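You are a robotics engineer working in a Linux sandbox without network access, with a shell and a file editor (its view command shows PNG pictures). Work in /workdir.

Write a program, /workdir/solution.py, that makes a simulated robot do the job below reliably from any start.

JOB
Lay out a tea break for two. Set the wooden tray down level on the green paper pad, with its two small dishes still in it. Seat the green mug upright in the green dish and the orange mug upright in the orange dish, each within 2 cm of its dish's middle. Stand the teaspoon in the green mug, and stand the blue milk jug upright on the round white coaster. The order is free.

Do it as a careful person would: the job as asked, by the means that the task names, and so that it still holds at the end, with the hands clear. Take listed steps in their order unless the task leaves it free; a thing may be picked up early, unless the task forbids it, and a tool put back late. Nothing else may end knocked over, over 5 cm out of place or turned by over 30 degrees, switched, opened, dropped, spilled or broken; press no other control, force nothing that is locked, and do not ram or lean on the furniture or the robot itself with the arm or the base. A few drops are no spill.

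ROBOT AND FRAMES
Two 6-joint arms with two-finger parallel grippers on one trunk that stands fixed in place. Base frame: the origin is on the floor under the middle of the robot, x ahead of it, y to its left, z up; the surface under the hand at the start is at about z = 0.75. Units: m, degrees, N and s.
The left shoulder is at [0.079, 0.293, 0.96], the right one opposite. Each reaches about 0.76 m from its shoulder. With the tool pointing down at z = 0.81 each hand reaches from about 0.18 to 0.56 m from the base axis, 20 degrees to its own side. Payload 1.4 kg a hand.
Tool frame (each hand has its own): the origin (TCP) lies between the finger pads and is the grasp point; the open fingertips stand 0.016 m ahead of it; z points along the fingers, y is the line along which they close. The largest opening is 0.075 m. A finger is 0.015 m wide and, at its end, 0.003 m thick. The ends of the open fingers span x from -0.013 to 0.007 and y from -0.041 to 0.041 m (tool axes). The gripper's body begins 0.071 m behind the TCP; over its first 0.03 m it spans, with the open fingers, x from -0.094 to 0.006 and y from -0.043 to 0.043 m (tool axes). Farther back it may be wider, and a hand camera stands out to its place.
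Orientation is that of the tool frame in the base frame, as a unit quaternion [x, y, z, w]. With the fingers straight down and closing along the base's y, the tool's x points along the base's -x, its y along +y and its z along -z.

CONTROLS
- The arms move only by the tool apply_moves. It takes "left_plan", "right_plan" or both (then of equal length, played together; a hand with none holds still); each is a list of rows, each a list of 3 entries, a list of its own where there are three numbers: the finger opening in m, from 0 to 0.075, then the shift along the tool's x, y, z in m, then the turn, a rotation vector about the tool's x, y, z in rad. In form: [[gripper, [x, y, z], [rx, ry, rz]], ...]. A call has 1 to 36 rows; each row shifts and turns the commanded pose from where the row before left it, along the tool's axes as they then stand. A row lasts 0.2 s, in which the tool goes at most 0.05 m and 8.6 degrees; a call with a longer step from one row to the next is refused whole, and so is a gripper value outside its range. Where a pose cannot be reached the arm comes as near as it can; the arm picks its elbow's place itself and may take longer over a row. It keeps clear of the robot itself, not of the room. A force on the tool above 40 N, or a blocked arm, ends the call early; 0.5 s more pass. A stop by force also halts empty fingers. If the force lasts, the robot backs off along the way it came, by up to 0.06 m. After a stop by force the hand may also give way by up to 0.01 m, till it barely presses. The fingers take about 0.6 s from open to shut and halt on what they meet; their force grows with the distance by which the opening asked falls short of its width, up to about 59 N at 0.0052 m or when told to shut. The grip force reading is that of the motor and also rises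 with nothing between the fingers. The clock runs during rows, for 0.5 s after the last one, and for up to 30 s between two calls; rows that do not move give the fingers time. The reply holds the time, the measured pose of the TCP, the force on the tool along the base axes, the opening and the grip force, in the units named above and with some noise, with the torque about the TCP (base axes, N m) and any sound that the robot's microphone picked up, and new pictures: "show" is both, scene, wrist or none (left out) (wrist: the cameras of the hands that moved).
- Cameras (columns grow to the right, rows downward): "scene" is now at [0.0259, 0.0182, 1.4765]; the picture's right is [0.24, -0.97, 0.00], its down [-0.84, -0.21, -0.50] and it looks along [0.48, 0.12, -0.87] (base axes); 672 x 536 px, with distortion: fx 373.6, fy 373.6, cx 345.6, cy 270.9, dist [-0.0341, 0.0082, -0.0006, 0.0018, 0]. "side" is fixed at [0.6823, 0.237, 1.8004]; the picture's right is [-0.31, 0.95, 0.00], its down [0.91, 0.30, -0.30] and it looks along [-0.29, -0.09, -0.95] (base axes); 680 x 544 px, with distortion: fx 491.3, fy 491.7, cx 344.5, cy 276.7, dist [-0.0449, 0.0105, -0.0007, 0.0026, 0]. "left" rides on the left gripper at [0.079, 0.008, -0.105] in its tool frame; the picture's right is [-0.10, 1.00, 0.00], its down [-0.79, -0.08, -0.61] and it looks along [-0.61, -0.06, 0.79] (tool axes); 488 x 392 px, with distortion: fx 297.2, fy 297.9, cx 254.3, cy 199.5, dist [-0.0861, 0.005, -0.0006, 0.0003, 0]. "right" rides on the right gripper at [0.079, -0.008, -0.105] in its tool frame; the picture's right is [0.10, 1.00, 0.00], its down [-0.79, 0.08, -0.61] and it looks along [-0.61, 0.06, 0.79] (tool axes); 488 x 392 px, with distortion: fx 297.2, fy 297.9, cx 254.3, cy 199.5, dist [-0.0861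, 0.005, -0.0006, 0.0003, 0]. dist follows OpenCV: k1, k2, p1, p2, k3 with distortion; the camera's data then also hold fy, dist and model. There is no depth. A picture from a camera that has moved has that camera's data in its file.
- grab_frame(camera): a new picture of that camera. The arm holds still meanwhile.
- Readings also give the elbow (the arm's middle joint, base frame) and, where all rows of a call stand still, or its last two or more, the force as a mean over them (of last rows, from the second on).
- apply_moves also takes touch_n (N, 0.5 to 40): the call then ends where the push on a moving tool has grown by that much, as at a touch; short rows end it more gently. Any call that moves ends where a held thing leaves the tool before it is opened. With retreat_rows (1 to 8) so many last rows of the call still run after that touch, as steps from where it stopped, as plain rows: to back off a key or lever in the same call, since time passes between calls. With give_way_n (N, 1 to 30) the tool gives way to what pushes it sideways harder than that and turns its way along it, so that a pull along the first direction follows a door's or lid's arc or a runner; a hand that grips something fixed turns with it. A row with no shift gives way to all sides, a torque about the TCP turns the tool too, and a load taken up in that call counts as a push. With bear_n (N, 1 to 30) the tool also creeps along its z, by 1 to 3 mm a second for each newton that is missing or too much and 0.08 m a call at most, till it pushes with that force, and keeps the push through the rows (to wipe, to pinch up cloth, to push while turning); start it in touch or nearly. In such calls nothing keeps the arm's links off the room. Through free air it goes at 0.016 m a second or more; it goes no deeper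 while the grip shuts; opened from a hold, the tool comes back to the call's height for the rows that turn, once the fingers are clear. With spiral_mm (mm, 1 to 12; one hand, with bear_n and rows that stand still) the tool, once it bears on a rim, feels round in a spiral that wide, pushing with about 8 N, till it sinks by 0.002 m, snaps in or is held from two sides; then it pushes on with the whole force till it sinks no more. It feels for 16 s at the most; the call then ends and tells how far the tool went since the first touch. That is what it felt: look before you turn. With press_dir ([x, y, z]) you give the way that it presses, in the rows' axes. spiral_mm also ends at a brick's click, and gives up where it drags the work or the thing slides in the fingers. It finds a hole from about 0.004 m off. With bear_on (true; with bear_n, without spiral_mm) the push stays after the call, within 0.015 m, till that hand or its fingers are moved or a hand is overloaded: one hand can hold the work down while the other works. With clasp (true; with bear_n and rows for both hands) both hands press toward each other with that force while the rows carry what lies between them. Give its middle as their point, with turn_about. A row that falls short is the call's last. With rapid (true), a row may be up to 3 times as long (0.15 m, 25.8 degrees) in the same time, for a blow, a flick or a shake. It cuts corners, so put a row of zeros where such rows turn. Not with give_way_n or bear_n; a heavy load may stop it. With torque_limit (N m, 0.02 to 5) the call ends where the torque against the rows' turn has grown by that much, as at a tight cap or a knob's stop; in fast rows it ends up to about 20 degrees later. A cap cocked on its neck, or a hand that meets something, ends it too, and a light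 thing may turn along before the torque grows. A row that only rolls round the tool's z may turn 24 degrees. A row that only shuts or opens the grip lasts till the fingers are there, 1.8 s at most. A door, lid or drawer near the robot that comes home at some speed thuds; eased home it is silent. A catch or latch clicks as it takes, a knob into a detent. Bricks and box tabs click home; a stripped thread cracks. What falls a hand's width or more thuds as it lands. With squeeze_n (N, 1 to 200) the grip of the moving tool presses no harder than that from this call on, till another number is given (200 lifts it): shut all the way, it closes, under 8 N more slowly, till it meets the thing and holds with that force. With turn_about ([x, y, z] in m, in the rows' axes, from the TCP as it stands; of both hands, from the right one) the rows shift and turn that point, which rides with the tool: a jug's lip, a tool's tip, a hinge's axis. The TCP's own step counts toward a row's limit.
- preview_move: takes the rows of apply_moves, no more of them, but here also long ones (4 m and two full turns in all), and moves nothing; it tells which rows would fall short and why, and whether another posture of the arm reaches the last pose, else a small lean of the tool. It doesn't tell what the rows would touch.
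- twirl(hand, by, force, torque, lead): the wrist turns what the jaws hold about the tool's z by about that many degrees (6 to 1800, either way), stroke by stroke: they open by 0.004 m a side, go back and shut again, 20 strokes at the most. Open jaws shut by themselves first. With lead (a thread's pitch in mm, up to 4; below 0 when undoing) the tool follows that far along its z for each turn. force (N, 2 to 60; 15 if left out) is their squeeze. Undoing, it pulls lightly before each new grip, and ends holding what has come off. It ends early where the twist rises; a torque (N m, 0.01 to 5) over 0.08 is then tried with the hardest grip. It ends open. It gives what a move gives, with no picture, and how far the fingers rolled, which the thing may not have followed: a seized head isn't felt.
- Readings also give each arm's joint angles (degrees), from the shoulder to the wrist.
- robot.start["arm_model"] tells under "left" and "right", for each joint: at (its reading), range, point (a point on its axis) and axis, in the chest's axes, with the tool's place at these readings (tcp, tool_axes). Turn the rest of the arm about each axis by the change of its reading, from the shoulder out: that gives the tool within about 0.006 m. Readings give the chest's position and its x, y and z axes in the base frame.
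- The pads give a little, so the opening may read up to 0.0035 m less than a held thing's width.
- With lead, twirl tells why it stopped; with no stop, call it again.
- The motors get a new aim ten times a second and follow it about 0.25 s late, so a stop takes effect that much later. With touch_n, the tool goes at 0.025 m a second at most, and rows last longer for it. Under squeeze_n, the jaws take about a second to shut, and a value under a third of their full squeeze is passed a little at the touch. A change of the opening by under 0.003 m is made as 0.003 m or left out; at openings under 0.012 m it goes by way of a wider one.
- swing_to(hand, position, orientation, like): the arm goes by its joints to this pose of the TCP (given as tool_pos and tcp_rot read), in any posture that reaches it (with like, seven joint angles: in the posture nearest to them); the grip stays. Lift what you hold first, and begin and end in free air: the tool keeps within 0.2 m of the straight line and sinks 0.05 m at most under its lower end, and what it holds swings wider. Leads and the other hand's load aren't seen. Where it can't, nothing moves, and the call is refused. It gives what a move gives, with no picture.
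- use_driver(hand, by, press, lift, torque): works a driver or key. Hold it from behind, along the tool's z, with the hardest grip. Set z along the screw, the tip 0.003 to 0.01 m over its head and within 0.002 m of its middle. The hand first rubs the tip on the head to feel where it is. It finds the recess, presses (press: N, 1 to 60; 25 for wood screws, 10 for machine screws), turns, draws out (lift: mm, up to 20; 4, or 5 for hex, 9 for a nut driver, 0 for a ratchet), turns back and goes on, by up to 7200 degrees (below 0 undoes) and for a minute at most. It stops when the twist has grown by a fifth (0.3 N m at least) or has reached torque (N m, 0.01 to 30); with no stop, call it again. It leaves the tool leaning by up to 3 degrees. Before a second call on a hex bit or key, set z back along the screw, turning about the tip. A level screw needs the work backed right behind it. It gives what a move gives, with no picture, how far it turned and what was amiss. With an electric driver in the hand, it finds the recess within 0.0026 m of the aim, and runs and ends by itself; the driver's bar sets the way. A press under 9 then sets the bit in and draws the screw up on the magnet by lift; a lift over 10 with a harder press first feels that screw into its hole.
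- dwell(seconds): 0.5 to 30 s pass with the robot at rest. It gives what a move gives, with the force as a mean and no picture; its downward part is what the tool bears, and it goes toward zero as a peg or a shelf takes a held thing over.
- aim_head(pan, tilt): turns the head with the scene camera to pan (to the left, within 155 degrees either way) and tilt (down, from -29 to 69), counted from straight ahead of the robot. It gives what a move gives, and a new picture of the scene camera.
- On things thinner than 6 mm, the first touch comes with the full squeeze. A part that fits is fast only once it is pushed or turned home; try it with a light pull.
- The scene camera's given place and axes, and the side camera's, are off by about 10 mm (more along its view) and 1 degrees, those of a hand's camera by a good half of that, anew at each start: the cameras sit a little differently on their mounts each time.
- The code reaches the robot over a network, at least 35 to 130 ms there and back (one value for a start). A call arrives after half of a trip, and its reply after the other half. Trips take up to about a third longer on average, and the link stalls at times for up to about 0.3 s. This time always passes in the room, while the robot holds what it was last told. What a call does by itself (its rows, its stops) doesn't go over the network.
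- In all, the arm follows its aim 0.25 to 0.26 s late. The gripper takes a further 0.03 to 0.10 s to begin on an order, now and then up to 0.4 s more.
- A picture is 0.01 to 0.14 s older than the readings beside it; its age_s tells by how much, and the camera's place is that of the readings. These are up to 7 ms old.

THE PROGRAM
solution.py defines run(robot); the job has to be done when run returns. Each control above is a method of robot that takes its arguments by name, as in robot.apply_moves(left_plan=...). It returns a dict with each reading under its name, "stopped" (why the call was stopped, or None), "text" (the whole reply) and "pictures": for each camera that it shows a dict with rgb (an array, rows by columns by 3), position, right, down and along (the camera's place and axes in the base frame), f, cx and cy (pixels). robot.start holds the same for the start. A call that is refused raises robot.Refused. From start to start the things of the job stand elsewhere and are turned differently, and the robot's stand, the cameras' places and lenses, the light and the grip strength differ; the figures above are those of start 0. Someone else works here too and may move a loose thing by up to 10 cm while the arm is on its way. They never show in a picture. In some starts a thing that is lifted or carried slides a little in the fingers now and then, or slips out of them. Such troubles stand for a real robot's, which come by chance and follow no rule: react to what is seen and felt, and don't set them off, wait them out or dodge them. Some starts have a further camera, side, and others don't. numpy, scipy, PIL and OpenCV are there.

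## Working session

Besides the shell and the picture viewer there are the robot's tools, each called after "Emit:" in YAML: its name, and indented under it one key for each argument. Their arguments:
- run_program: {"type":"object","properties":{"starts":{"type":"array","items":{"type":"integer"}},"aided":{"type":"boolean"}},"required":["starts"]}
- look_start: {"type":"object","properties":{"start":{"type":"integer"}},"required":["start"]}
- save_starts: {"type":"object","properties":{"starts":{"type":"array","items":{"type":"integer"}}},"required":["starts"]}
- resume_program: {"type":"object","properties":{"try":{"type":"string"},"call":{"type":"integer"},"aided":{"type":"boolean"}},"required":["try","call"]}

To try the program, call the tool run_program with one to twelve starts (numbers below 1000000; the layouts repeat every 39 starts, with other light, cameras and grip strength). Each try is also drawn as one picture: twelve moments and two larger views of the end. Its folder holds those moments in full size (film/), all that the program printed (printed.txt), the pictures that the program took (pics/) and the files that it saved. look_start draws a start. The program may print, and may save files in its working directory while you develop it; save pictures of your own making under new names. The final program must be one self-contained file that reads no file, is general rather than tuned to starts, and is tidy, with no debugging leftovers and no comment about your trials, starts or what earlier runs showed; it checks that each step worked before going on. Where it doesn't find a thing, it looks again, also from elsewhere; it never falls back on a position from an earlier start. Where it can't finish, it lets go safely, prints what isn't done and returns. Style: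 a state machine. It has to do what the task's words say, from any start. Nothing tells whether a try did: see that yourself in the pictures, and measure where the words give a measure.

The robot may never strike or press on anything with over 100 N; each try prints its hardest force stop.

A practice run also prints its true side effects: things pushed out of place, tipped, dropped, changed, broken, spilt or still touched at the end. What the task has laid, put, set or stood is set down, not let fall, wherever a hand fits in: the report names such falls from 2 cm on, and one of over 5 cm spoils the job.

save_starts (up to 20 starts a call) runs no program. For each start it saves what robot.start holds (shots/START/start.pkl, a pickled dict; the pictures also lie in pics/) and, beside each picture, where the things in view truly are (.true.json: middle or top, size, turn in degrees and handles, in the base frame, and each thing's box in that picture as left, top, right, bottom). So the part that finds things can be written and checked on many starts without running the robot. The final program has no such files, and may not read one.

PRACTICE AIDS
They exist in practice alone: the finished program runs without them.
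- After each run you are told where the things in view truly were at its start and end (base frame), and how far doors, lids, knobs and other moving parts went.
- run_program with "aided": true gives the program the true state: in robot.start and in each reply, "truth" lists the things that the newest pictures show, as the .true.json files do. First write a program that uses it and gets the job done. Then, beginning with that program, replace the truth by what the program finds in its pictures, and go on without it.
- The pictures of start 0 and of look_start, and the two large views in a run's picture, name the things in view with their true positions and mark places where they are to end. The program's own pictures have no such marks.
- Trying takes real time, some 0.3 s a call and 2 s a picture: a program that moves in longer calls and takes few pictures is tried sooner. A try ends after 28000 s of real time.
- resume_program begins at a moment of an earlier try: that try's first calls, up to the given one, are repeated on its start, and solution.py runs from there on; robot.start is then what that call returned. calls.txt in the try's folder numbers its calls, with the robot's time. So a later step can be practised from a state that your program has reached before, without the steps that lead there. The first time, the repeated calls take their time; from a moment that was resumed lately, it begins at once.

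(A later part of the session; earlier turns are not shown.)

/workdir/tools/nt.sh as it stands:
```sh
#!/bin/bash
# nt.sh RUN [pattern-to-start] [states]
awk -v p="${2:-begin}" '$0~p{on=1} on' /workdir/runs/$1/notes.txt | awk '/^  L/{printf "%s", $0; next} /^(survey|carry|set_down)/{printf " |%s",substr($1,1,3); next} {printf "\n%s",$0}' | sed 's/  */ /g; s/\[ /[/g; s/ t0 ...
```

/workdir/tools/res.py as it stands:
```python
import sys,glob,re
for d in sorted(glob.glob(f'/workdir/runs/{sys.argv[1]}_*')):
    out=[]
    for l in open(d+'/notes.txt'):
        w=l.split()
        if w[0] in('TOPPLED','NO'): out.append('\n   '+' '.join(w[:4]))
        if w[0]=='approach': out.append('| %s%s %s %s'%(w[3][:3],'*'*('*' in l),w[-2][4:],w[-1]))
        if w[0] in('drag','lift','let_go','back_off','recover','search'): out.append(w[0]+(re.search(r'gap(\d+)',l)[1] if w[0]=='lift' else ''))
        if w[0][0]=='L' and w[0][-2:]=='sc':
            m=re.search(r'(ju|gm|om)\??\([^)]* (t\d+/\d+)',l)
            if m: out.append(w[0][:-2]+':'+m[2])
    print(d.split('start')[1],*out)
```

```bash
cd /workdir && python3 tools/res.py 032; tools/nt.sh 032_start20 TOPPLED 34 230;  tools/nt.sh 032_start0 'TOPPLED orange' 4 300; tools/nt.sh 032_start25 'TOPPLED orange' 12 400
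```

```text
0 | tra 2.4 tilt35 lift5 let_go | gre* 1.2 tilt19 lift6 L16:t47/46 
   TOPPLED green -50 L19:t91/89 | ora* 0.1 tilt0 lift8 L24:t91/89 
   TOPPLED orange -95 L27:t92/89 search L30:t93/89 L32:t93/89 L34:t93/89 L36:t93/89 L38:t93/89 L40:t93/89 L42:t93/89 L44:t93/89 | gre 2.8 tilt68 back_off L46:t84/89 | gre 2.8 tilt62 back_off L49:t89/89 | gre 4.0 tilt52 lift6 L56:t0/2 let_go L62:t1/0 search L65:t1/0 L67:t1/0 L69:t1/0 L71:t1/0 L73:t1/0 L75:t1/0 L77:t1/0 L79:t1/0
10 | tra 4.7 tilt40 lift5 recover back_off | tra 5.2 tilt40 lift5 let_go | gre* 0.5 tilt10 lift7 L26:t46/47 
   TOPPLED green 100 L29:t88/89 | ora* 0.2 tilt10 back_off L32:t88/89 | gre 6.5 tilt64 lift7 L38:t1/1 
   TOPPLED green -102 L42:t4/0 search | ora 0.3 tilt9 lift6 L49:t0/1 let_go L54:t0/0
20 L0:t0/0 | tra 2.6 tilt4 lift5 let_go | gre* 0.2 tilt0 lift7 L16:t47/46 
   TOPPLED green 124 L19:t89/89 | ora* 0.4 tilt10 lift7 recover back_off L24:t89/89 | gre* 15.2 tilt40 back_off L27:t92/89 | gre 3.0 tilt81 back_off L29:t92/89 | gre 3.4 tilt58 back_off L31:t89/89 | gre* 15.7 tilt40 back_off L36:t89/89 | gre* 16.2 tilt40 back_off L41:t89/89 | gre* 16.8 tilt40 back_off L44:t89/89 | gre* 17.9 tilt40 back_off L49:t89/89 | gre* 18.3 tilt40 back_off L52:t89/89 search L55:t89/89 L57:t89/89 L59:t89/89 L61:t89/89 L63:t89/89 L65:t89/89 L67:t89/89 L69:t89/89 search L72:t89/89 L74:t89/89 L76:t89/89 L78:t89/89 L80:t89/89 | gre* 8.7 tilt40 back_off L83:t88/89 search L86:t88/89 L88:t88/89 L90:t88/89 L92:t88/89 L94:t88/89 L96:t88/89 L98:t88/89 L100:t88/89 | ora 0.1 tilt0 lift8 L106:t88/89 
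   TOPPLED orange -108 L110:t88/89 | ora 0.3 tilt5 lift6 L115:t88/89 let_go L120:t88/89
25 | tra 1.8 tilt19 lift5 let_go | gre* 0.5 tilt20 lift6 L17:t47/46 
   TOPPLED green -45 L21:t84/89 | ora* 1.0 tilt20 lift6 L26:t84/89 
   TOPPLED orange -41 L29:t84/89 | gre 2.5 tilt76 lift6 L35:t0/0 let_go L40:t1/0 | ora 4.3 tilt52 lift6 L48:t1/1 let_go L53:t1/0 search L56:t1/0 L58:t1/0 L60:t1/0 L62:t1/0 L64:t1/0 L66:t1/0 L68:t1/0 L70:t1/0 search L73:t1/0 L75:t1/0 L77:t1/0 L79:t1/0 L81:t1/0 L83:t1/0 L85:t1/0 L87:t1/0
TOPPLED green 124 |sur L19sc gm(48 -23 66 y-1 t89/89) 
approach c47 t111 orange mug* r [250 -521 1020] gap25.6 cost0.4 tilt10 L20ri gm?(49 -23 66 y-1 t89/89) om(-7 -1 0 y-1) L21ri gm?(49 -23 66 y-1 t89/89) om(-7 -1 0 y-1) 
grasp c51 t120 orange mug* r [273 -413 870] gap39.7 off[1 1 -39 0 0 0] L22ri gm?(49 -23 67 y-1 t89/89) om(-8 -1 0 y-1) 
lift c54 t126 orange mug* r [270 -420 833] gap7.0 off[0 0 0 0 0 0] L23ri gm?(49 -23 67 y-1 t89/89) om(-8 0 2 y-1 t1/1) od?(-2 -1 1) |car
 STOPPED 57 stopped in row 5 (right hand): the held thing left the tool; the comma
recover c57 t130 orange mug* r [272 -422 891] gap0.0
back_off c57 t130 orange mug* r [272 -422 891] gap0.0 off[-21 -8 -56 -5 7 2] |sur L24sc gm(50 -23 65 y-1 t89/89) om(-7 -2 0) 
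approach c62 t141 green mug* r [250 -520 1019] gap40.0 cost15.2 tilt40 L25ri gm(48 -24 71 y-1 t89/89) L26ri gm?(48 -24 70 y-1 t89/89) MISSING ['green mug']
back_off c66 t153 green mug* r [363 193 826] gap11.8 off[-16 -6 -47 1 -2 -1] |sur L27sc gm(-30 31 65 y3 t92/89) MISSING []
approach c71 t168 green mug r [250 -521 1020] gap12.0 cost3.0 tilt81 L28ri gm?(-30 31 65 y3 t92/89) MISSING ['green mug']
back_off c73 t175 green mug r [397 89 859] gap40.0 off[7 29 -79 1 -1 0] |sur L29sc gm(-30 31 66 y3 t92/89) MISSING []
approach c78 t190 green mug r [251 -522 1020] gap40.0 cost3.4 tilt58 L30ri gm?(-30 31 66 y3 t92/89) MISSING ['green mug']
back_off c80 t197 green mug r [409 110 879] gap40.0 off[14 20 -91 0 -1 -1] |sur L31sc gm(50 -22 65 y-1 t89/89) MISSING []
approach c85 t211 green mug* r [250 -521 1019] gap40.0 cost15.7 tilt40 L32ri gm(49 -23 70 y-1 t89/89) L33ri gm(49 -23 70 y-1 t89/89) L34ri gm(49 -23 70 y-1 t89/89) L35ri gm(49 -23 70 y-1 t89/89) 
back_off c93 t227 green mug* r [343 203 824] gap12.0 off[-21 0 -41 0 -3 0] |sur L36sc gm(49 -23 70 y-1 t89/89) 
approach c98 t241 green mug* r [249 -520 1020] gap12.0 cost16.2 tilt40 L37ri gm(48 -23 70 y-1 t89/89) L38ri gm(48 -25 71 t89/89) L39ri gm(48 -26 70 t89/89) L40ri gm(48 -26 70 t89/89) 
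back_off c106 t255 green mug* r [353 199 826] gap11.8 off[-21 -4 -43 1 -3 -1] |sur L41sc gm(49 -25 70 t89/89) 
approach c111 t269 green mug* r [248 -522 1019] gap12.0 cost16.8 tilt40 L42ri gm(49 -25 70 t89/89) L43ri gm?(49 -25 70 t89/89) MISSING ['green mug']
back_off c115 t280 green mug* r [365 195 826] gap11.8 off[-16 -6 -47 2 -2 -2] |sur L44sc gm(50 -23 65 y-1 t89/89) MISSING []
approach c120 t295 green mug* r [249 -522 1018] gap12.0 cost17.9 tilt40 L45ri gm(48 -24 70 y-1 t89/89) L46ri gm(49 -24 70 y-1 t89/89) L47ri gm(48 -24 70 y-2 t89/89) L48ri gm(48 -24 70 y-2 t89/89) 
back_off c128 t311 green mug* r [343 205 825] gap12.0 off[-20 1 -45 0 -3 0] |sur L49sc gm(48 -24 69 y-2 t89/89) 
approach c133 t325 green mug* r [251 -520 1020] gap12.0 cost18.3 tilt40 L50ri gm(48 -24 70 y-2 t89/89) L51ri gm?(49 -25 70 y-2 t89/89) MISSING ['green mug']
back_off c137 t336 green mug* r [366 196 826] gap11.8 off[-16 -6 -48 1 -2 -1] |sur L52sc gm?(49 -26 70 y-2 t89/89) 
search c142 t351 L53si gm?(48 -25 70 y-1 t89/89) L54le gm?(48 -25 70 y-1 t89/89) L55sc gm?(48 -26 70 y-2 t89/89) L56ri gm?(48 -25 70 y-2 t89/89) L57sc gm?(51 -27 70 y-2 t89/89) L58le gm?(51 -27 70 y-2 t89/89) L59sc gm?(50 -26 70 y
search c169 t441 L70si gm?(51 -27 71 y-2 t89/89) L71le gm?(50 -26 71 y-2 t89/89) L72sc gm?(50 -27 71 y-2 t89/89) L73ri gm?(51 -26 71 y-2 t89/89) L74sc gm?(51 -27 71 y-2 t89/89) L75le gm?(51 -27 71 y-2 t89/89) L76sc gm?(51 -27 71 y
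approach c189 t510 green mug* r [249 -522 1018] gap12.0 cost8.7 tilt40 L82ri gm?(58 2 57 y-173 t88/89) MISSING ['green mug']
back_off c191 t517 green mug* r [269 111 856] gap12.0 off[-17 0 -100 0 0 0] |sur L83sc gm?(59 2 57 y-173 t88/89) 
search c196 t532 L84si gm?(59 2 57 y-173 t88/89) L85le gm?(59 2 57 y-173 t88/89) L86sc gm?(59 2 57 y-173 t88/89) L87ri gm?(59 3 57 y-173 t88/89) L88sc gm?(59 2 57 y-173 t88/89) L89le gm?(59 2 57 y-173 t88/89) L90sc gm?(59 2 57 y-1
approach c223 t616 orange mug r [249 -523 1020] gap12.0 cost0.1 tilt0 L101ri gm?(60 3 57 y-173 t88/89) om(-8 0 0 y-1 t1/0) L102ri gm?(60 3 57 y-173 t88/89) om(-8 0 0 y-1 t1/0) 
grasp c227 t622 orange mug r [301 -378 874] gap40.0 off[-1 -1 -40 0 0 0] L103ri gm?(60 3 57 y-173 t88/89) om(-8 0 0 y-1 t1/0) 
lift c230 t627 orange mug r [299 -378 834] gap8.2 off[0 0 0 0 0 0] L104ri gm?(60 3 57 y-173 t88/89) om(-10 0 4 y-2 t2/2) od(-2 -1 1) 
bring_near c232 t630 orange mug r [298 -378 867] gap8.0 L105ri gm?(60 4 57 y-173 t88/89) om(-5 1 1 y-2 t1/2) od(-3 -1 1) |car L106sc gm?(59 2 57 y-173 t88/89) om?(-1 -2 2 y-2) od(-2 -1 1) L107ri gm?(59 3 57 y-173 t88/89) om(-2 0 2
TOPPLED orange -108 |sur L110sc gm?(59 2 57 y-173 t88/89) om(-16 1 17 t5/0) 
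approach c247 t660 orange mug r [248 -521 1020] gap40.0 cost0.3 tilt5 L111ri gm?(60 2 57 y-173 t88/89) om(-11 -2 6 t4/0) L112ri gm?(59 2 57 y-173 t88/89) om(-10 -3 5 t4/0) 

TOPPLED orange -95 |sur L27sc gm(27 -40 71 y180 t92/89) om?(-28 433 781 y-90 t0/89) MISSING ['orange mug']
search c68 t148 L28si gm(26 -41 72 y179 t92/89) om?(-28 434 781 y-90 t0/89) L29le gm(26 -42 73 y179 t92/89) om?(-29 434 781 y-90 t0/89) L30sc gm(25 -41 73 y179 t93/89) om?(-30 434 781 y-90 t0/89) L31ri gm?(25 -42 73 y179 t93/89) om?(-30 433 781 y-90 t0/89) L32sc gm(27 -42 73 y178 t93/89) om?(-29 432
approach c95 t219 green mug l [249 520 1018] gap40.2 cost2.8 tilt68 L45le gm(-22 40 62 y-5 t84/89) om?(-30 432 781 y-90 t0/89) 
back_off c97 t224 green mug l [362 393 872] gap40.2 off[98 -58 75 -78 136 71] |sur L46sc gm(-23 39 62 y-4 t84/89) om?(-30 433 781 y-90 t0/89) 

TOPPLED orange -41 |sur L29sc gm(-35 30 68 y-2 t84/89) om(-30 31 64 y1 t84/89) 
approach c71 t152 green mug r [251 -520 1019] gap40.0 cost2.5 tilt76 L30ri gm(-38 30 69 t87/89) om?(-31 30 64 y1 t84/89) L31ri gm(-38 29 69 t88/89) om?(-30 30 64 y1 t84/89) 
grasp c75 t162 green mug r [370 94 839] gap40.0 off[1 5 -35 0 -1 0] L32ri gm(-38 30 70 t88/89) om?(-31 30 64 t84/89) 
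lift c78 t167 green mug r [354 124 828] gap6.1 off[0 0 0 0 0 0] L33ri gm(-37 29 70 t85/86) om?(-31 30 64 t84/89) gd?(-1 0 0) 
bring_near c80 t170 green mug r [354 124 857] gap5.8 L34ri gm(-4 -1 3 y-1 t2/2) om?(-29 32 62 y1 t85/89) gd?(0 -1 1) |car L35sc gm(-1 -2 1 y-2) om?(-29 32 62 y1 t85/89) gd(0 -1 1) L36ri gm(-1 -1 1 y-1) om(-32 30 62 y3 t85/89) gd?(1 -1 1) L37ri gm(-1 -1 1 y-1) om(-32 30 62 y3 t85/89) gd?(1 -1 1) |set L38ri gm(-1 -1 1 y-1 t1/1) om(-32 29 63 y3 t86/89) gd?(1 -1 1) 
let_go c90 t189 green mug r [318 29 862] gap5.8 off[0 0 0] L39ri gm(0 -3 1 t1/0) om(-32 30 64 y2 t87/89) |sur L40sc gm(0 -2 1 t1/0) om(-32 30 64 y2 t87/89) 
approach c96 t202 orange mug r [250 -518 1019] gap25.9 cost4.3 tilt52 L41ri om?(-33 33 68 t88/89) L42ri om(-33 34 71 t89/89) L43ri om(-34 34 71 t89/89) L44ri om(-34 33 71 t89/89) 
grasp c104 t213 orange mug r [453 -361 824] gap40.0 off[-21 -5 -33 0 -5 -5] L45ri om(-34 34 72 t89/89) 
lift c107 t219 orange mug r [437 -326 817] gap6.7 off[0 0 0 0 0 0] L46ri om(-35 33 72 y-1 t87/86) od?(0 0 1) 
bring_near c112 t225 orange mug r [442 -329 845] gap6.7 L47ri om(1 0 0 y2 t1/1) od?(-1 0 1) |car L48sc om(1 0 0 y2 t1/1) od?(0 0 1) MISSING ['orange dish'] L49ri om?(0 -1 0 y1 t1/1) od?(-1 0 1) L50ri om?(2 -1 1 y1 t0/1) od?(-1 0 1) |set L51ri om?(2 0 0 y2 t0/1) od?(0 0 1) 
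let_go c122 t247 orange mug r [298 -97 871] gap6.7 off[0 1 -1] L52ri om(1 -1 1 y1 t1/0) |sur L53sc om(0 0 0 t1/0) 
search c128 t261 L54si om(1 0 1 t1/0) L55le om?(0 0 1 t1/0) L56sc om(0 1 1 t1/0) L57ri om(0 0 0 t1/0) L58sc om(-1 0 1 t1/0) L59le om?(-1 0 1 t1/0) L60sc om(0 1 1 y-1 t1/0) L61ri om?(0 1 1 y-1 t1/0) L62sc om(-1 1 1 y-1 t1/0) L63le om?(-1 1 1 y-1 t1/0) L64sc om(0 2 1 y-2 t1/0) L65ri om(-1 1 1 y-1 t1/0) L66sc om(-1 1 1 y-1 t1/0) L67le om?(-2 1 1 y-1 t1/0) L68sc om(-2 2 1 y-1 t1/0) L69ri om?(-2 2 1 y-
```

```bash
cd /workdir && wc -l prog/*.py && cat tools/build.sh && ls runs | tail -20
```

```text
   193 prog/a_geometry.py
   196 prog/b_things.py
   719 prog/c_scene.py
   476 prog/d_planner.py
   105 prog/e_arm.py
   319 prog/f_job.py
  2008 total
#!/bin/bash
cd /workdir; python3 - "$@" <<'P'
import sys,glob
s='\n\n'.join(open(f).read().strip('\n')+'\n' for f in sorted(glob.glob('prog/*.py')))
if sys.argv[1:2]==['dev']: s+=open('src/devlog.py').read()
for x in sys.argv[2:]: s+='\n'+open(f'src/{x}.py').read()
open('solution.py','w').write(s); compile(s,'s','exec'); print(len(s.splitlines()),'lines')
P
029_start13
029_start2
029_start20
029_start25
029_start32
029_start4
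030_start13
030_start2
030_start20
030_start25
030_start32
030_start4
031_start0
031_start10
031_start20
031_start25
032_start0
032_start10
032_start20
032_start25
```

```bash
cd /workdir && cat prog/f_job.py
```

```text
# ---------------------------------------------------------------- the job

TRIES_PER_THING, MOST_SEARCHES, MOST_DETOURS, MOST_STOPS = 14, 2, 3, 20
HEAD_TILT = 55


class TeaBreak:
    """The state machine. Each state is a method that returns the next one, or None at the end.

    begin -> survey -> choose -> approach -> grasp -> lift -> carry -> set_down -> let_go -> survey ... -> finish
    What goes into the tray passes through bring_near before carry.
    A thing that is not seen leads to search, a failed check to back_off, and a stopped move to recover.
    A thing that no hand can take where it lies goes from approach to drag.
    """

    def __init__(self, robot):
        self.robot = robot
        self.scene = Scene(robot.start)
        self.planner = Planner(self.scene)
        self.arms = {side: Arm(robot, self.scene, side) for side in SIDES}
        self.pan = robot.start["head pan, tilt"][0]
        self.plan, self.seen_from_hand = None, False
        self.tries, self.vain_searches, self.stops = Counter(), Counter(), 0
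        self.hindrance = {}   # what keeps a thing from its place

    # ---- helpers

    @property
    def arm(self):
        return self.arms[self.plan.side]

    @property
    def into_mug(self):
        return self.plan.name == "spoon" and self.plan.final

    @property
    def arrival_height(self):
        return MUG_HEIGHT + 0.015 if self.into_mug else GRIPS[self.plan.name].lift

    def look(self, camera, wanted=()):
        return self.scene.observe(self.robot.grab_frame(camera=camera)["pictures"][camera], camera, wanted)

    def look_ahead(self, pan):
        reply = self.robot.aim_head(pan=pan, tilt=HEAD_TILT)
        self.scene.read(reply)
        return self.scene.observe(reply["pictures"]["scene"], "scene", SHAPES)

    def travel(self, arm, target, pace=FAST, carried=None):
        arm.trim = np.zeros(6)
        arm.follow(self.planner.route(arm.side, arm.pose, target, arm.gap if carried else arm.opening, carried), pace)

    def park(self):
        for arm in self.arms.values():
            parked = tool_pose(arm.side, PARKED[arm.side])
            if distance(arm.pose, parked) > 0.04:
                self.travel(arm, parked)

    def in_place(self, name):
        if {name, SUPPORTS[name]} & self.scene.missing:
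            return False
        if name == "spoon":
            return self.scene.spoon_in_mug()
        pose = self.scene.pose(name)
        x, y = (np.linalg.inv(self.scene.pose(SUPPORTS[name])) @ pose)[:2, 3]
        if name == "tray":
            return abs(x) < 0.025 and abs(y) < 0.045 and tilt_of(pose) < 4
        return np.hypot(x, y) < (0.013 if name in DISHES else 0.024) and tilt_of(pose) < 7

    def is_held(self):
        least, most = GRIPS[self.plan.name].holding
        return least < self.arm.gap < most

    def has_rolled(self):
        return self.plan.name == "spoon" and self.arm.gap < SPOON_EDGEWISE

    def has_slid(self):
        return distance(np.linalg.inv(self.scene.in_hand(self.plan.name)), self.plan.hold) > 0.011

    def grasp_pose(self):
        return self.scene.pose(self.plan.name) @ self.plan.grasp

    def still_fits(self, planned, must_show=True):
        """Looks from the hand, and tells whether the thing stands as the plan assumed."""
        name, side = self.plan.name, self.plan.side
        self.seen_from_hand |= name in self.look(side, [name] if must_show else [])
        step = step_between(planned, self.scene.pose(name))
        unmoved = np.linalg.norm(step[:3]) < 0.04 and np.degrees(abs(step[3:])).max() < 15
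        return name not in self.scene.missing and unmoved and joint_room(joints_for(side, self.grasp_pose())) > -3

    def follow_support(self, camera):
        """Looks, and keeps the goal with what the thing is to stand on. Tells whether that was still in its place."""
        support = SUPPORTS[self.plan.name]
        before = self.scene.pose(support)
        self.look(camera, [support] if self.plan.final else [])
        moved = (self.scene.pose(support) - before)[:2, 3] * self.plan.final
        self.plan.goal = shift(*moved) @ self.plan.goal
        return np.hypot(*moved) < 0.03

    def release_pose(self, height=0.0):
        return shift(z=height) @ self.plan.goal @ np.linalg.inv(self.scene.in_hand(self.plan.name))

    def line_up(self, height, tolerance):
        """Brings the held thing to a height above its goal. Tells whether the goal stayed in its place meanwhile."""
        for _ in range(3):
            target = self.release_pose(height)
            self.arm.go(target)
            if not self.follow_support(self.plan.side):
                return False
            self.arm.make_up_for(target)
            if distance(self.arm.pose, self.release_pose(height)) < tolerance:
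                break
        return True

    # ---- states

    def begin(self):
        """A first look, past the arms. It only serves to move them aside; all things are then sought anew."""
        self.look("scene", SHAPES)
        self.scene.missing = set(SHAPES)
        return self.survey

    def survey(self):
        """Looks the table over with the arms out of the way."""
        self.park()
        self.look_ahead(self.pan)
        return self.choose

    def choose(self):
        """Plans the move of the first thing that is not in its place."""
        for name in SUPPORTS:
            if self.in_place(name):
                continue
            lost = self.scene.missing & {name, SUPPORTS[name]}
            if self.tries[name] >= TRIES_PER_THING:
                self.hindrance[name] = "it did not come to rest there"
            elif any(self.vain_searches[thing] >= MOST_SEARCHES for thing in lost):
                self.hindrance[name] = "not found: " + ", ".join(sorted(lost))
            elif lost or self.scene.missing - set(self.vain_searches):
                return self.search
            else:
                self.plan = self.planner.plan(name)
                if self.plan:
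                    self.tries[name] += 1
                    return self.approach
                self.hindrance[name] = "no hand can take it there"
        return self.finish

    def search(self):
        """Looks for missing things with the other cameras and from other places."""
        if "side" in self.robot.start["pictures"]:
            self.look("side", self.scene.missing)
        for side, lookout in LOOKOUTS:
            if self.scene.missing:
                self.travel(self.arms[side], lookout)
                self.look(side, self.scene.missing)
            if self.scene.missing:
                self.look_ahead(self.pan + (25 if side == "left" else -25))
        self.vain_searches.update(self.scene.missing)
        self.scene.unsteady |= self.scene.missing & set(VESSELS)
        self.park()
        return self.choose

    def approach(self):
        """Brings the hand near in two stages and looks after each, since the thing may have been moved."""
        arm, planned = self.arm, self.scene.pose(self.plan.name)
        arm.opening, self.seen_from_hand = self.plan.opening, False
        self.travel(arm, standoff(arm.side, self.grasp_pose()))
        if not self.still_fits(planned):
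            return self.back_off
        for _ in range(3):
            near = standoff(arm.side, self.grasp_pose(), 0.035, 0.005)
            arm.go(near)
            arm.make_up_for(near)
            if not self.still_fits(planned):
                return self.back_off
            off = distance(arm.pose, standoff(arm.side, self.grasp_pose(), 0.035, 0.005))
            if off < 0.004:
                break
        if not self.seen_from_hand or off > 0.015:
            return self.back_off
        return self.drag if self.plan.drags else self.grasp

    def drag(self):
        """Presses the shut fingertips on the thing, and draws it along the table."""
        arm, start = self.arm, self.grasp_pose()
        arm.set_fingers(0, GRIPS["spoon"].squeeze)
        arm.go(shift(z=0.015) @ start)
        arm.settle(shift(z=0.015) @ start)
        for pose in (start, self.plan.goal @ self.plan.grasp):
            arm.go(shift(z=-0.015) @ pose, GENTLE)
        arm.relax()
        arm.go(shift(z=0.04) @ arm.pose)
        self.scene.move(self.plan.name, self.plan.goal)
        self.scene.missing.add(self.plan.name)
        return self.survey

    def grasp(self):
        """Slides the fingers over the thing, and shuts them once they are seen to be in place."""
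        plan, arm, planned = self.plan, self.arm, self.scene.pose(self.plan.name)
        must_show = plan.name != "spoon"   # from so low down, its steel may look just like the table
        for _ in range(3):
            target = self.grasp_pose()
            arm.go(target)
            if not self.still_fits(planned, must_show) or distance(arm.pose, target) > 0.015:
                return self.back_off
            if distance(arm.pose, self.grasp_pose()) < 0.003:
                break
            arm.make_up_for(target)
        if plan.name == "spoon":
            arm.go(shift(z=-0.012) @ arm.pose, GENTLE)
        arm.set_fingers(0, GRIPS[plan.name].squeeze, rows=8)
        if not self.is_held():
            return self.back_off
        plan.origin = self.scene.pose(plan.name)
        self.scene.attach(plan.name, arm.side, np.linalg.inv(plan.hold))
        return self.lift

    def lift(self):
        """Raises the thing a little, and puts it back if it does not stay fast between the fingers."""
        plan, arm = self.plan, self.arm
        arm.load, arm.trim = (SHAPES[plan.name].weight, self.scene.centre_in_hand(plan.name)), np.zeros(6)
        raised = shift(z=GRIPS[plan.name].lift) @ arm.pose
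        arm.go(raised)
        arm.settle(raised, 0.006)
        self.look(arm.side)
        if not self.is_held():
            return self.recover
        if self.has_slid() and tilt_of(plan.origin) < 4:
            self.plan = replace(plan, goal=plan.origin, final=False)
            return self.set_down
        return self.bring_near if plan.final and plan.name in (*DISHES, "spoon") else self.carry

    def bring_near(self):
        """Takes the thing to beside the tray. It only goes on from there if the grip is still sound."""
        plan, arm = self.plan, self.arm
        halt = self.planner.halt(arm.side, plan.name, self.release_pose(self.arrival_height))
        if halt is not None and not self.has_rolled():
            self.travel(arm, halt, STEADY, plan.name)
            self.look(arm.side)
        if not self.is_held():
            return self.recover
        if self.has_rolled() or self.has_slid() and tilt_of(plan.origin) < 4:
            self.plan = self.planner.new_goal(plan, False)
        return self.carry

    def carry(self):
        """Takes the thing to above its goal, and checks the grip and the goal there."""
        plan, arm, height = self.plan, self.arm, self.arrival_height
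        self.travel(arm, self.release_pose(height), SLOW if plan.name == "tray" else STEADY, plan.name)
        arm.make_up_for(self.release_pose(height))
        unmoved = all([self.follow_support(camera) for camera in ("scene", arm.side)])
        if not self.is_held():
            return self.recover
        in_reach = joint_room(joints_for(arm.side, self.release_pose())) > -4
        if not plan.final or unmoved and in_reach and self.line_up(height, 0.008):
            return self.set_down
        self.plan = self.planner.new_goal(plan, plan.detours < MOST_DETOURS)
        return self.carry

    def set_down(self):
        """Lines the thing up just above its goal, then lowers it until it stands."""
        arm = self.arm
        if not self.line_up(0.012, 0.003):
            self.plan = self.planner.new_goal(self.plan, self.plan.detours < MOST_DETOURS)
            return self.carry
        for depth in (0.0,) if self.into_mug else (0.004, 0.011):
            arm.go(self.release_pose(-depth), GENTLE)
            if (arm.pose - self.release_pose())[2, 3] < 0.002:
                break
        return self.let_go

    def let_go(self):
        plan, arm, scene = self.plan, self.arm, self.scene
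        arm.relax()
        if self.into_mug:
            scene.lose("spoon")
        else:
            scene.detach(plan.name, plan.goal[2, 3])
        arm.set_fingers(min(arm.gap + 0.02, OPEN))
        arm.go(standoff(arm.side, arm.pose, 0.07, 0.02))
        self.look(arm.side, {plan.name} & set(VESSELS))
        scene.unsteady |= scene.missing & set(VESSELS)
        return self.survey

    def back_off(self):
        """Draws the empty hand clear, to start again from a new look."""
        arm = self.arm
        self.planner.failed.append(self.plan)
        arm.relax()
        arm.set_fingers(self.plan.opening)
        arm.go(standoff(arm.side, arm.pose, 0.04, 0.04))
        return self.survey

    def recover(self):
        """After a stop: carries on with what is still held, or looks for what has slipped out."""
        self.stops += 1
        if self.plan is None or self.stops > MOST_STOPS + 2:
            return self.survey if self.stops <= MOST_STOPS else self.finish
        if self.scene.held(self.plan.name):
            if self.is_held():
                return self.carry if self.stops <= MOST_STOPS else self.let_go
            self.scene.lose(self.plan.name)
        return self.back_off

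    def finish(self):
        for name, support in SUPPORTS.items():
            if not self.in_place(name):
                why = self.hindrance.get(name, "the arms were stopped too often")
                print(f"Not done: the {name} is not in its place at the {support} ({why}).")


def run(robot):
    job = TeaBreak(robot)
    state = job.begin
    while state:
        try:
            state = state()
        except (Stopped, robot.Refused):
            state = job.recover
```

```bash
cd /workdir && cat prog/c_scene.py | sed -n 1,380p
```

```text
# ---------------------------------------------------------------- seeing

# Each paint as log red over green, log blue over green and log brightness, all relative to the table top.
PAINTS = {"table": (0, 0, 0), "paper": (-0.42, -0.03, -0.14), "green": (-0.62, -0.4, -0.8),
          "orange": (0.54, -0.8, -0.8), "mint": (-0.48, -0.1, -0.28), "peach": (0.34, -0.15, -0.35),
          "blue": (-0.62, 0.87, -1.0), "white": (-0.09, 0.34, 0.19), "wood": (0.12, 0, -0.2),
          "mouth": (-0.05, 0.26, -0.3), "steel": (-0.02, 0.3, -0.4), "dark": (-0.08, 0.3, -1.5),
          "shade": (0.2, 0.05, -0.85)}
FOUND, IN_SIGHT = 0.6, 0.3   # the least match, and the least share in sight, at which a thing counts as seen
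OUTLINED = 0.45              # the share of its outline that must lie on edges to bear that out


def contrast_axis(paint, behind):
    """Weights that turn the difference between two paints into 1, trusting hue more than brightness."""
    change = np.subtract(paint, behind)
    weighted = change * (1, 0.6, 0.15)
    return weighted / np.maximum((weighted * change).sum(-1, keepdims=True), 1e-3)


def backdrops(layers):
    """The colour behind a thing that stands on the bare table, or before each of the layers."""
    return np.array([PAINTS["table"]] + [PAINTS[paint or "table"] for _, paint, _ in layers])


def log_colours(rgb):
    red, green, blue = np.moveaxis(np.log(rgb.astype(np.float32) + 6), 2, 0)
    return np.dstack([red - green - 0.09, blue - green + 0.35, green - 5.3])


def colour_cast(picture):
    """By how much the hue of the table top in a picture is off. Overexposed parts of it tell nothing."""
    rgb = picture["rgb"][::4, ::4]
    colour = log_colours(rgb)
    table = (abs(colour) < (0.16, 0.12, 0.5)).all(2)
    telling = table & (rgb.max(2) < 252)
    if telling.mean() < 0.05:
        return np.zeros(3)
    return np.median(colour[telling], 0) * (1, 1, 0) * telling.sum() / table.sum()


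class View:
    """A picture, with maps of how well each pixel suits each paint."""

    def __init__(self, picture, cast=0):
        self.rgb = picture["rgb"].astype(np.float32)
        self.size = np.array(self.rgb.shape[1::-1])
        self.focal = np.array([picture["f"], picture.get("fy", picture["f"])])
        self.centre = np.array([picture["cx"], picture["cy"]])
        self.distortion = picture.get("dist", np.zeros(5))
        axes = Rotation.from_matrix(np.transpose([picture[key] for key in ("right", "down", "along")]))
        self.given_pose = frame(picture["position"], axes.as_matrix())
        self.colour = log_colours(cv2.GaussianBlur(self.rgb, (0, 0), 0.7)) - np.float32(cast)
        u, v, light = np.moveaxis(self.colour, 2, 0)
        greenish, reddish = ramp(u, -0.15, -0.3) * ramp(v, 0.4, 0.25), ramp(u, 0.14, 0.24)
        grey = ramp(v, 0.08, 0.18) * ramp(abs(u + 0.04), 0.24, 0.16)
        woody = ramp(u, -0.08, 0) * ramp(u, 0.5, 0.38)
        self.maps = {"paper": greenish, "mint": greenish, "green": ramp(u + 0.15 * v, -0.1, -0.22) * ramp(v, 0.2, 0.1),
                     "peach": reddish * ramp(u - 0.8 * v + 0.3 * light, -0.05, 0.1), "orange": reddish,
                     "blue": ramp(v - u, 0.6, 0.9) * ramp(v, 0.35, 0.5), "white": grey * ramp(light, -0.7, -0.4),
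                     "mouth": grey * ramp(light, -2.2, -1.7), "steel": ramp(v, -0.15, -0.05) * ramp(abs(u), 0.3, 0.2),
                     "wood": woody, "shade": woody, "dark": ramp(light, -0.4, -0.8),
                     "table": ramp(abs(u), 0.16, 0.12) * ramp(v, 0.11, 0.08) * ramp(light, -0.8, -0.6)}

    def pixels(self, points):
        x, y = np.moveaxis(points[..., :2] / np.maximum(points[..., 2:], 1e-3), -1, 0)
        k1, k2, p1, p2 = self.distortion[:4]
        r2 = np.minimum(x * x + y * y, 2.0)
        k = 1 + k1 * r2 + k2 * r2 * r2
        return np.stack([x * k + 2 * p1 * x * y + p2 * (r2 + 2 * x * x),
                         y * k + 2 * p2 * x * y + p1 * (r2 + 2 * y * y)], -1) * self.focal + self.centre

    def inside(self, pixels, border=1):
        return ((pixels > border) & (pixels < self.size - 1 - border)).all(-1)

    def sample(self, image, pixels):
        return cv2.remap(image, pixels.astype(np.float32), None, cv2.INTER_LINEAR, borderMode=cv2.BORDER_REPLICATE)

    def match(self, probes, poses, hidden):
        """For poses in the camera's frame: how well the probes suit the picture, and the share of them in sight."""
        scores, shares = [], []
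        for probe in probes:
            points = transform(poses, probe.points)
            pixels = self.pixels(points)
            weight = np.ones(points.shape[:2])
            if probe.facing is not None:
                facing = probe.facing @ np.swapaxes(poses[:, :3, :3], 1, 2)
                cosine = -(facing * points).sum(2) / np.linalg.norm(facing, axis=2) / np.linalg.norm(points, axis=2)
                weight = ramp(cosine, 0.03, 0.2)
            seen = weight * self.inside(pixels) * (points[..., 2] > 0.03) * (self.sample(hidden, pixels) == 0)
            suits = self.sample(self.maps[probe.paint], pixels)
            for beside in (self.pixels(transform(poses, others)) for others in probe.beside):
                seen *= self.inside(beside) * (self.sample(hidden, beside) == 0)
                change = self.sample(self.colour, pixels) - self.sample(self.colour, beside)
                contrast = change @ contrast_axis(PAINTS[probe.paint], PAINTS[probe.against])
                suits = np.minimum(suits, ramp(contrast, 0.05, 0.35))
            scores.append(((seen * suits).sum(1) + FOUND) / (seen.sum(1) + 1))
            shares.append(seen.sum(1) / np.maximum(weight.sum(1), 1e-6))
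        return (np.min(scores, 0) + np.mean(scores, 0)) / 2, np.mean(shares, 0)

    def ranking(self, probes, poses, hidden):
        """The indices of the poses, from the best match down. A match counts for less if little of it is in sight."""
        parts = [part for part in np.array_split(poses, 1 + len(poses) // 4000) if len(part)]
        results = [self.match(probes, part, hidden) for part in parts]
        return np.argsort(np.concatenate([[]] + [(0.3 - score) * np.sqrt(share) for score, share in results]))

    def coverage(self, poses, *gains):
        """For poses of a can in the camera's frame: the sum of one map over each of its faces."""
        total = 0
        for (points, normals), gain in zip(can_faces(), gains):
            points, normals = transform(poses, points), normals @ np.swapaxes(poses[:, :3, :3], 1, 2)
            area, pixels = -(normals * points).sum(2) / np.linalg.norm(points, axis=2), self.pixels(points)
            total += (area.clip(0) * self.inside(pixels) * (points[..., 2] > 0.03) * self.sample(gain, pixels)).sum(1)
        return total

    @staticmethod
    def outlines(pieces):
        """The corners of each convex piece's outline, in the camera's frame."""
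        for piece in pieces:
            piece = piece[piece[:, 2] > 0.02]
            flat = (piece[:, :2] / piece[:, 2:]).astype(np.float32)
            if len(piece) > 2 and (flat.min(0) < 1.5).all() and (flat.max(0) > -1.5).all():
                corners = cv2.convexHull(flat, returnPoints=False)[:, 0]
                yield piece[np.r_[corners, corners[0]]]

    def draw(self, layers):
        """For layers (owner, paint, pieces) from back to front: the number of the one that each pixel shows."""
        index = np.zeros(self.rgb.shape[:2], np.uint8)
        for number, (_, _, pieces) in enumerate(layers, 1):
            for corners in self.outlines(pieces):
                eighths = np.round(np.clip(self.pixels(corners), -3000, 3000) * 8).astype(np.int32)
                cv2.fillPoly(index, [eighths], number, shift=3)
        return index

    def trace(self, layers, spacing=4):
        """Samples the outlines that stay in sight: their layer, the layer behind, the point and its normal."""
        samples = [np.zeros((0, 6))]
        for number, (_, paint, pieces) in enumerate(layers, 1):
            for corners in self.outlines(pieces if paint else ()):
                sides = np.diff(np.clip(self.pixels(corners), -3000, 3000), axis=0)
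                lengths = np.hypot(*sides.T) + 1e-9
                ends = np.r_[0, np.cumsum(lengths)]
                way = np.arange(spacing / 2, ends[-1], spacing)
                k = np.searchsorted(ends, way) - 1
                share = ((way - ends[k]) / lengths[k])[:, None]
                share = share * corners[k, 2:] / (share * corners[k, 2:] + (1 - share) * corners[k + 1, 2:])
                samples.append(np.c_[np.full(len(k), number), corners[k] + (corners[k + 1] - corners[k]) * share,
                                     sides[k, ::-1] * (1, -1) / lengths[k, None]])
        samples = np.vstack(samples)
        samples = samples[self.inside(self.pixels(samples[:, 1:4]), 5)]
        layer, points, normals = samples[:, 0].astype(int), samples[:, 1:4], samples[:, 4:]
        index, pixels = self.draw(layers), self.pixels(points)
        deep, within, behind, far = (index[tuple(np.round(pixels + off * normals).astype(int).T[::-1])]
                                     for off in (-3, -1, 2.5, 4.5))
        free = (within == layer) & (deep <= layer) & (behind < layer) & (far < layer)
        return layer[free], behind[free], points[free], normals[free]

    def edges(self, paint, behind, points, normals, reach):
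        """Looks across one outline for a paint's edge: how many pixels out it lies, and how sure that is."""
        pixels = self.pixels(points)

        def across(image, offsets):
            return self.sample(image, pixels[:, None] + normals[:, None] * offsets[..., None])

        wide = np.arange(-reach - 4, reach + 5.0)[None]
        level = (across(self.colour, wide) * contrast_axis(PAINTS[paint], behind)[:, None]).sum(2)
        step = cv2.filter2D(level, -1, np.array([[0.2, 0.4, 0.4, 0, -0.4, -0.4, -0.2]]))
        suits = across(self.maps[paint], wide)
        peak = (step[:, 4:-4] >= step[:, 3:-5]) & (step[:, 4:-4] >= step[:, 5:-3])
        sure = peak * ramp(step[:, 4:-4], 0.05, 0.55) * np.maximum(suits[:, 3:-5], suits[:, 2:-6])
        offsets, rows, expected, slack = wide[0, 4:-4], np.arange(len(pixels)), 0, reach
        if reach > 5:   # the whole outline votes on where it has shifted to
            shifts = np.transpose(grid(*[np.linspace(-reach, reach, 25)] * 2))
            shifts = shifts[np.hypot(*shifts.T) <= reach]
            slack = 2 + reach / 8
            widened = cv2.dilate(sure, np.ones((1, 1 + 2 * int(slack / 2)), np.uint8))
            votes = widened[rows, np.round(shifts @ normals.T).astype(int) + reach].sum(1)
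            expected = normals @ shifts[np.argmax(votes * (1 - 0.3 * (shifts ** 2).sum(1) / reach ** 2)), :, None]
        nearness = np.exp(-0.7 * ((offsets - expected) / slack) ** 2) * np.ones_like(sure)
        best = np.argmax(sure * nearness, 1)
        fine = offsets[best, None] + np.arange(-3, 3.1, 0.5)
        strip = across(self.rgb, fine)
        slope = -(np.diff(strip, axis=1) * (strip[:, :3].mean(1) - strip[:, -3:].mean(1))[:, None]).sum(2)
        slope = np.maximum(slope, 0) ** 2 + 1e-6
        sure = sure[rows, best] * (nearness[rows, best] > 0.1)
        return (slope * (fine[:, 1:] - 0.25)).sum(1) / slope.sum(1), sure * (sure > 0.2)


def changed_share(before, after):
    """How much of the disc in a square patch shows colours that were nowhere near there before."""
    after = after - np.median(after - before, (0, 1))
    near = np.ones((5, 5), np.uint8)
    excess = np.maximum(after - cv2.dilate(before, near), cv2.erode(before, near) - after)
    disc = cv2.getStructuringElement(cv2.MORPH_ELLIPSE, before.shape[:2]) > 0
    return (excess.max(2) > 0.07)[disc].mean()


def spread(shifts, turns):
    """Standard deviations of a step, from millimetres and degrees."""
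    return np.r_[np.broadcast_to(shifts, 3) / 1000, np.radians(np.broadcast_to(turns, 3))]


CAMERA_ERROR, MOUNT_ERROR = spread((8, 8, 14), 0.9), spread((3, 3, 6), 0.5)
JOINT_ERROR, FLEX = np.radians((0.8, 0.6, 0.6, 2.0, 2.0, 3.0)), spread(1.5, 0.7)
STANDING, IN_HAND = spread((12, 12, 0.5), (0.3, 0.3, 12)), spread((4, 1, 7), (2, 3, 2))
SET_DOWN, LEANING, LYING = spread((4, 4, 1.5), (1.5, 1.5, 4)), spread(10, 12), spread((10, 3, 10), (2, 10, 8))
DRIFT, SLIDE = spread((1, 1, 0.1), (0.05, 0.05, 1)), spread((1.5, 0.3, 2), (0.7, 1, 0.7))


class Scene:
    """Where things, hands and cameras truly are: a tree of poses, each with a Kalman filtered correction.

    A hand's pose is its reading, corrected for constant errors of the joints and for a flex that
    changes with the posture. Every picture is fitted with all of these at once.
    """

    def __init__(self, start):
        nodes = [*SHAPES, *SIDES, *(side + " joints" for side in SIDES),
                 *(name + " camera" for name in (*SIDES, "scene", "side"))]
        self.slot = {node: slice(6 * i, 6 * i + 6) for i, node in enumerate(nodes)}
        self.mean, self.covariance = np.zeros(6 * len(nodes)), np.eye(6 * len(nodes))
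        self.parent, self.base, self.lever, self.joints, self.gap = {}, {}, {}, {}, {}
        self.missing = set(SHAPES)
        self.refuted = {name: [] for name in SHAPES}   # where a hand has looked for it in vain
        self.unsteady = set()                          # vessels that may lean or lie
        self.set_down = set()                          # things that still stand as a hand left them
        self.bare_table = np.zeros((0, 2), np.float32)
        self.empty_mouth = None
        self.casts = {camera: [colour_cast(picture)] for camera, picture in start["pictures"].items()}
        for side in SIDES:
            self.reset(side + " joints", None, np.eye(4), JOINT_ERROR)
            self.reset(side, side + " joints", np.eye(4), FLEX)
        self.read(start)
        for side in SIDES:
            mount = np.linalg.inv(self.reading(side)) @ View(start["pictures"][side]).given_pose
            self.reset(side + " camera", side, mount, MOUNT_ERROR)
        for camera in ("scene", "side"):
            self.reset(camera + " camera", None, np.eye(4), CAMERA_ERROR)

    def reset(self, node, parent, pose, deviation):
        slot = self.slot[node]
        self.parent[node], self.base[node], self.mean[slot] = parent, pose, 0
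        self.covariance[slot], self.covariance[:, slot] = 0, 0
        self.loosen(node, deviation)

    def loosen(self, node, deviation):
        """Adds to the doubt about a pose. For a held thing the deviations go along and about the axes of the tool."""
        steps = np.diag(deviation)
        if node in SHAPES and self.parent[node] in SIDES:
            axes, fingers = np.split(np.linalg.inv(self.base[node])[:3], [3], axis=1)
            steps = np.block([[axes, np.cross(fingers, axes, axis=0)], [0 * axes, axes]]) @ steps
        self.covariance[self.slot[node], self.slot[node]] += steps @ steps.T

    def read(self, reply):
        for side in SIDES:
            reading = frame(reply[side + "_tool_pos"], Rotation.from_quat(reply[side + "_tcp_rot"]).as_matrix())
            joints = joints_for(side, reading)
            kept = np.exp(-np.linalg.norm(joints - self.joints.get(side, joints)) / 80)
            slot = self.slot[side]
            self.mean[slot] *= kept
            self.covariance[slot] *= kept
            self.covariance[:, slot] *= kept
            self.loosen(side, FLEX * np.sqrt(1 - kept ** 2))
            self.base[side + " joints"], self.lever[side + " joints"] = reading, jacobian(side, joints)
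            self.joints[side], self.gap[side] = joints, reply[side + "_finger_gap"]

    def reading(self, side):
        return self.base[side + " joints"]

    def joint_readings(self, side, tools):
        """What the joints read when a hand truly has these poses, or is as near to them as it can come."""
        errors = np.degrees(self.mean[self.slot[side + " joints"]])
        return within_limits(joints_for(side, tools @ np.linalg.inv(self.local(side))) - errors)

    def local(self, node):
        correction = self.mean[self.slot[node]]
        if node in self.lever:
            side = node.split()[0]
            return tool_pose(side, self.joints[side] + np.degrees(correction))
        return self.base[node] @ nudge(correction)

    def pose(self, node):
        return self.pose(self.parent[node]) @ self.local(node) if self.parent[node] else self.local(node)

    def seen_from(self, camera, poses):
        return np.linalg.inv(self.pose(camera + " camera")) @ poses

    def lineage(self, node):
        return [node] + self.lineage(self.parent[node]) if node else []

    def known(self):
        return [name for name in SHAPES if name in self.base]

    def held(self, name):
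        return any(node in SIDES for node in self.lineage(name))

    def in_hand(self, name):
        return self.local(name)

    def attach(self, name, side, pose):
        self.reset(name, side, pose, IN_HAND)
        self.refuted[name] = []
        for names in (self.missing, self.unsteady, self.set_down):
            names.discard(name)

    def detach(self, name, height):
        self.put(name, levelled(self.pose(name), height), SET_DOWN)
        self.set_down.add(name)

    def spoon_in_mug(self):
        return self.parent.get("spoon") == "green mug"

    def centre_in_hand(self, name):
        return transform(self.in_hand(name), SKINS[name][:, :3]).mean(0)

    def lose(self, name):
        """Notes that a thing has left the hand and has come to rest somewhere below."""
        pose = self.pose(name)
        if name == "spoon" and np.hypot(*(pose - self.pose("green mug"))[:2, 3]) < MUG_RADIUS:
            self.reset(name, "green mug", shift(z=MUG_FLOOR) @ SPOON_UPRIGHT, SET_DOWN)
        else:
            self.put(name, levelled(pose, self.floor_under(name, *pose[:2, 3])))
        self.missing |= set(with_contents(name))
        self.unsteady |= {name} & set(VESSELS)

    def put(self, name, pose, deviation=STANDING):
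        carrier = "tray" if name in DISHES.values() and "tray" in self.base else None
        self.reset(name, carrier, np.linalg.inv(self.pose(carrier)) @ pose if carrier else pose, deviation)

    def move(self, name, pose):
        """Puts a thing where it has been found, and leaves its contents where they are."""
        contents = {dish: self.pose(dish) for dish in with_contents(name)[1:] if dish in self.base}
        for thing, place in {name: pose, **contents}.items():
            toppled = LYING if on_its_side(place) else LEANING if self.may_lean(place) else STANDING
            self.put(thing, place, toppled if thing in self.unsteady else STANDING)
        self.set_down.discard(name)

    def may_lean(self, pose):
        return "tray" in self.base and distance(pose, self.pose("tray")) < 0.19

    def mugs_in_tray(self):
        standing = [mug for mug in DISHES if mug in self.base and not self.held(mug)]
        return [mug for mug in standing if "tray" in self.base and distance(self.pose(mug), self.pose("tray")) < 0.08]

    def shove_tray(self, motion):
        """Moves the tray with all that stands in it. Returns the things that were put anew."""
        shoved = ["tray", *self.mugs_in_tray()]
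        for name in shoved:
            self.put(name, motion @ self.pose(name))
        return shoved

    def floor_under(self, name, x, y):
        """The height at which a thing would stand at these places."""
        floor = np.full(np.shape(x), TABLE + TRAY_FLOOR * (name in DISHES.values()))
        for support, half, rise in (("pad", PAD_HALF, PAD_HEIGHT), ("coaster", 0.035, COASTER_HEIGHT),
                                    ("tray", TRAY_HALF, TRAY_FLOOR), ("green dish", 0.025, DISH_SEAT),
                                    ("orange dish", 0.025, DISH_SEAT)):
            if support in self.base and SHAPES[support].level < SHAPES[name].level:
                pose = self.pose(support)
                over = (abs((np.stack([x, y], -1) - pose[:2, 3]) @ pose[:2, :2]) < half).all(-1)
                floor = np.where(over, np.maximum(floor, pose[2, 3] + rise), floor)
        return floor

    def layers(self, camera, names):
        """What the camera should see, back to front. Layers without a paint only hide others."""
        eye = self.pose(camera + " camera")
        into = np.linalg.inv(eye)

        def order(name):
            above_all = self.held(name) and name != "spoon"
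            return above_all, SHAPES[name].level, -np.hypot(*(self.pose(name) - eye)[:2, 3])

        def end_in_view(mug, height):
            return ((np.linalg.inv(self.pose(mug)) @ eye)[2, 3] - height) * np.sign(height - MUG_HEIGHT / 2) > 0.01

        def layer(owner, paint, pose, pieces):
            return owner, paint, [transform(into @ pose, piece) for piece in pieces]

        layers = [layer(name, paint, self.pose(name), pieces)
                  for name in sorted(names, key=order) for paint, pieces in SHAPES[name].parts
                  if paint != "mouth" or end_in_view(name, pieces[0][0, 2])]
```

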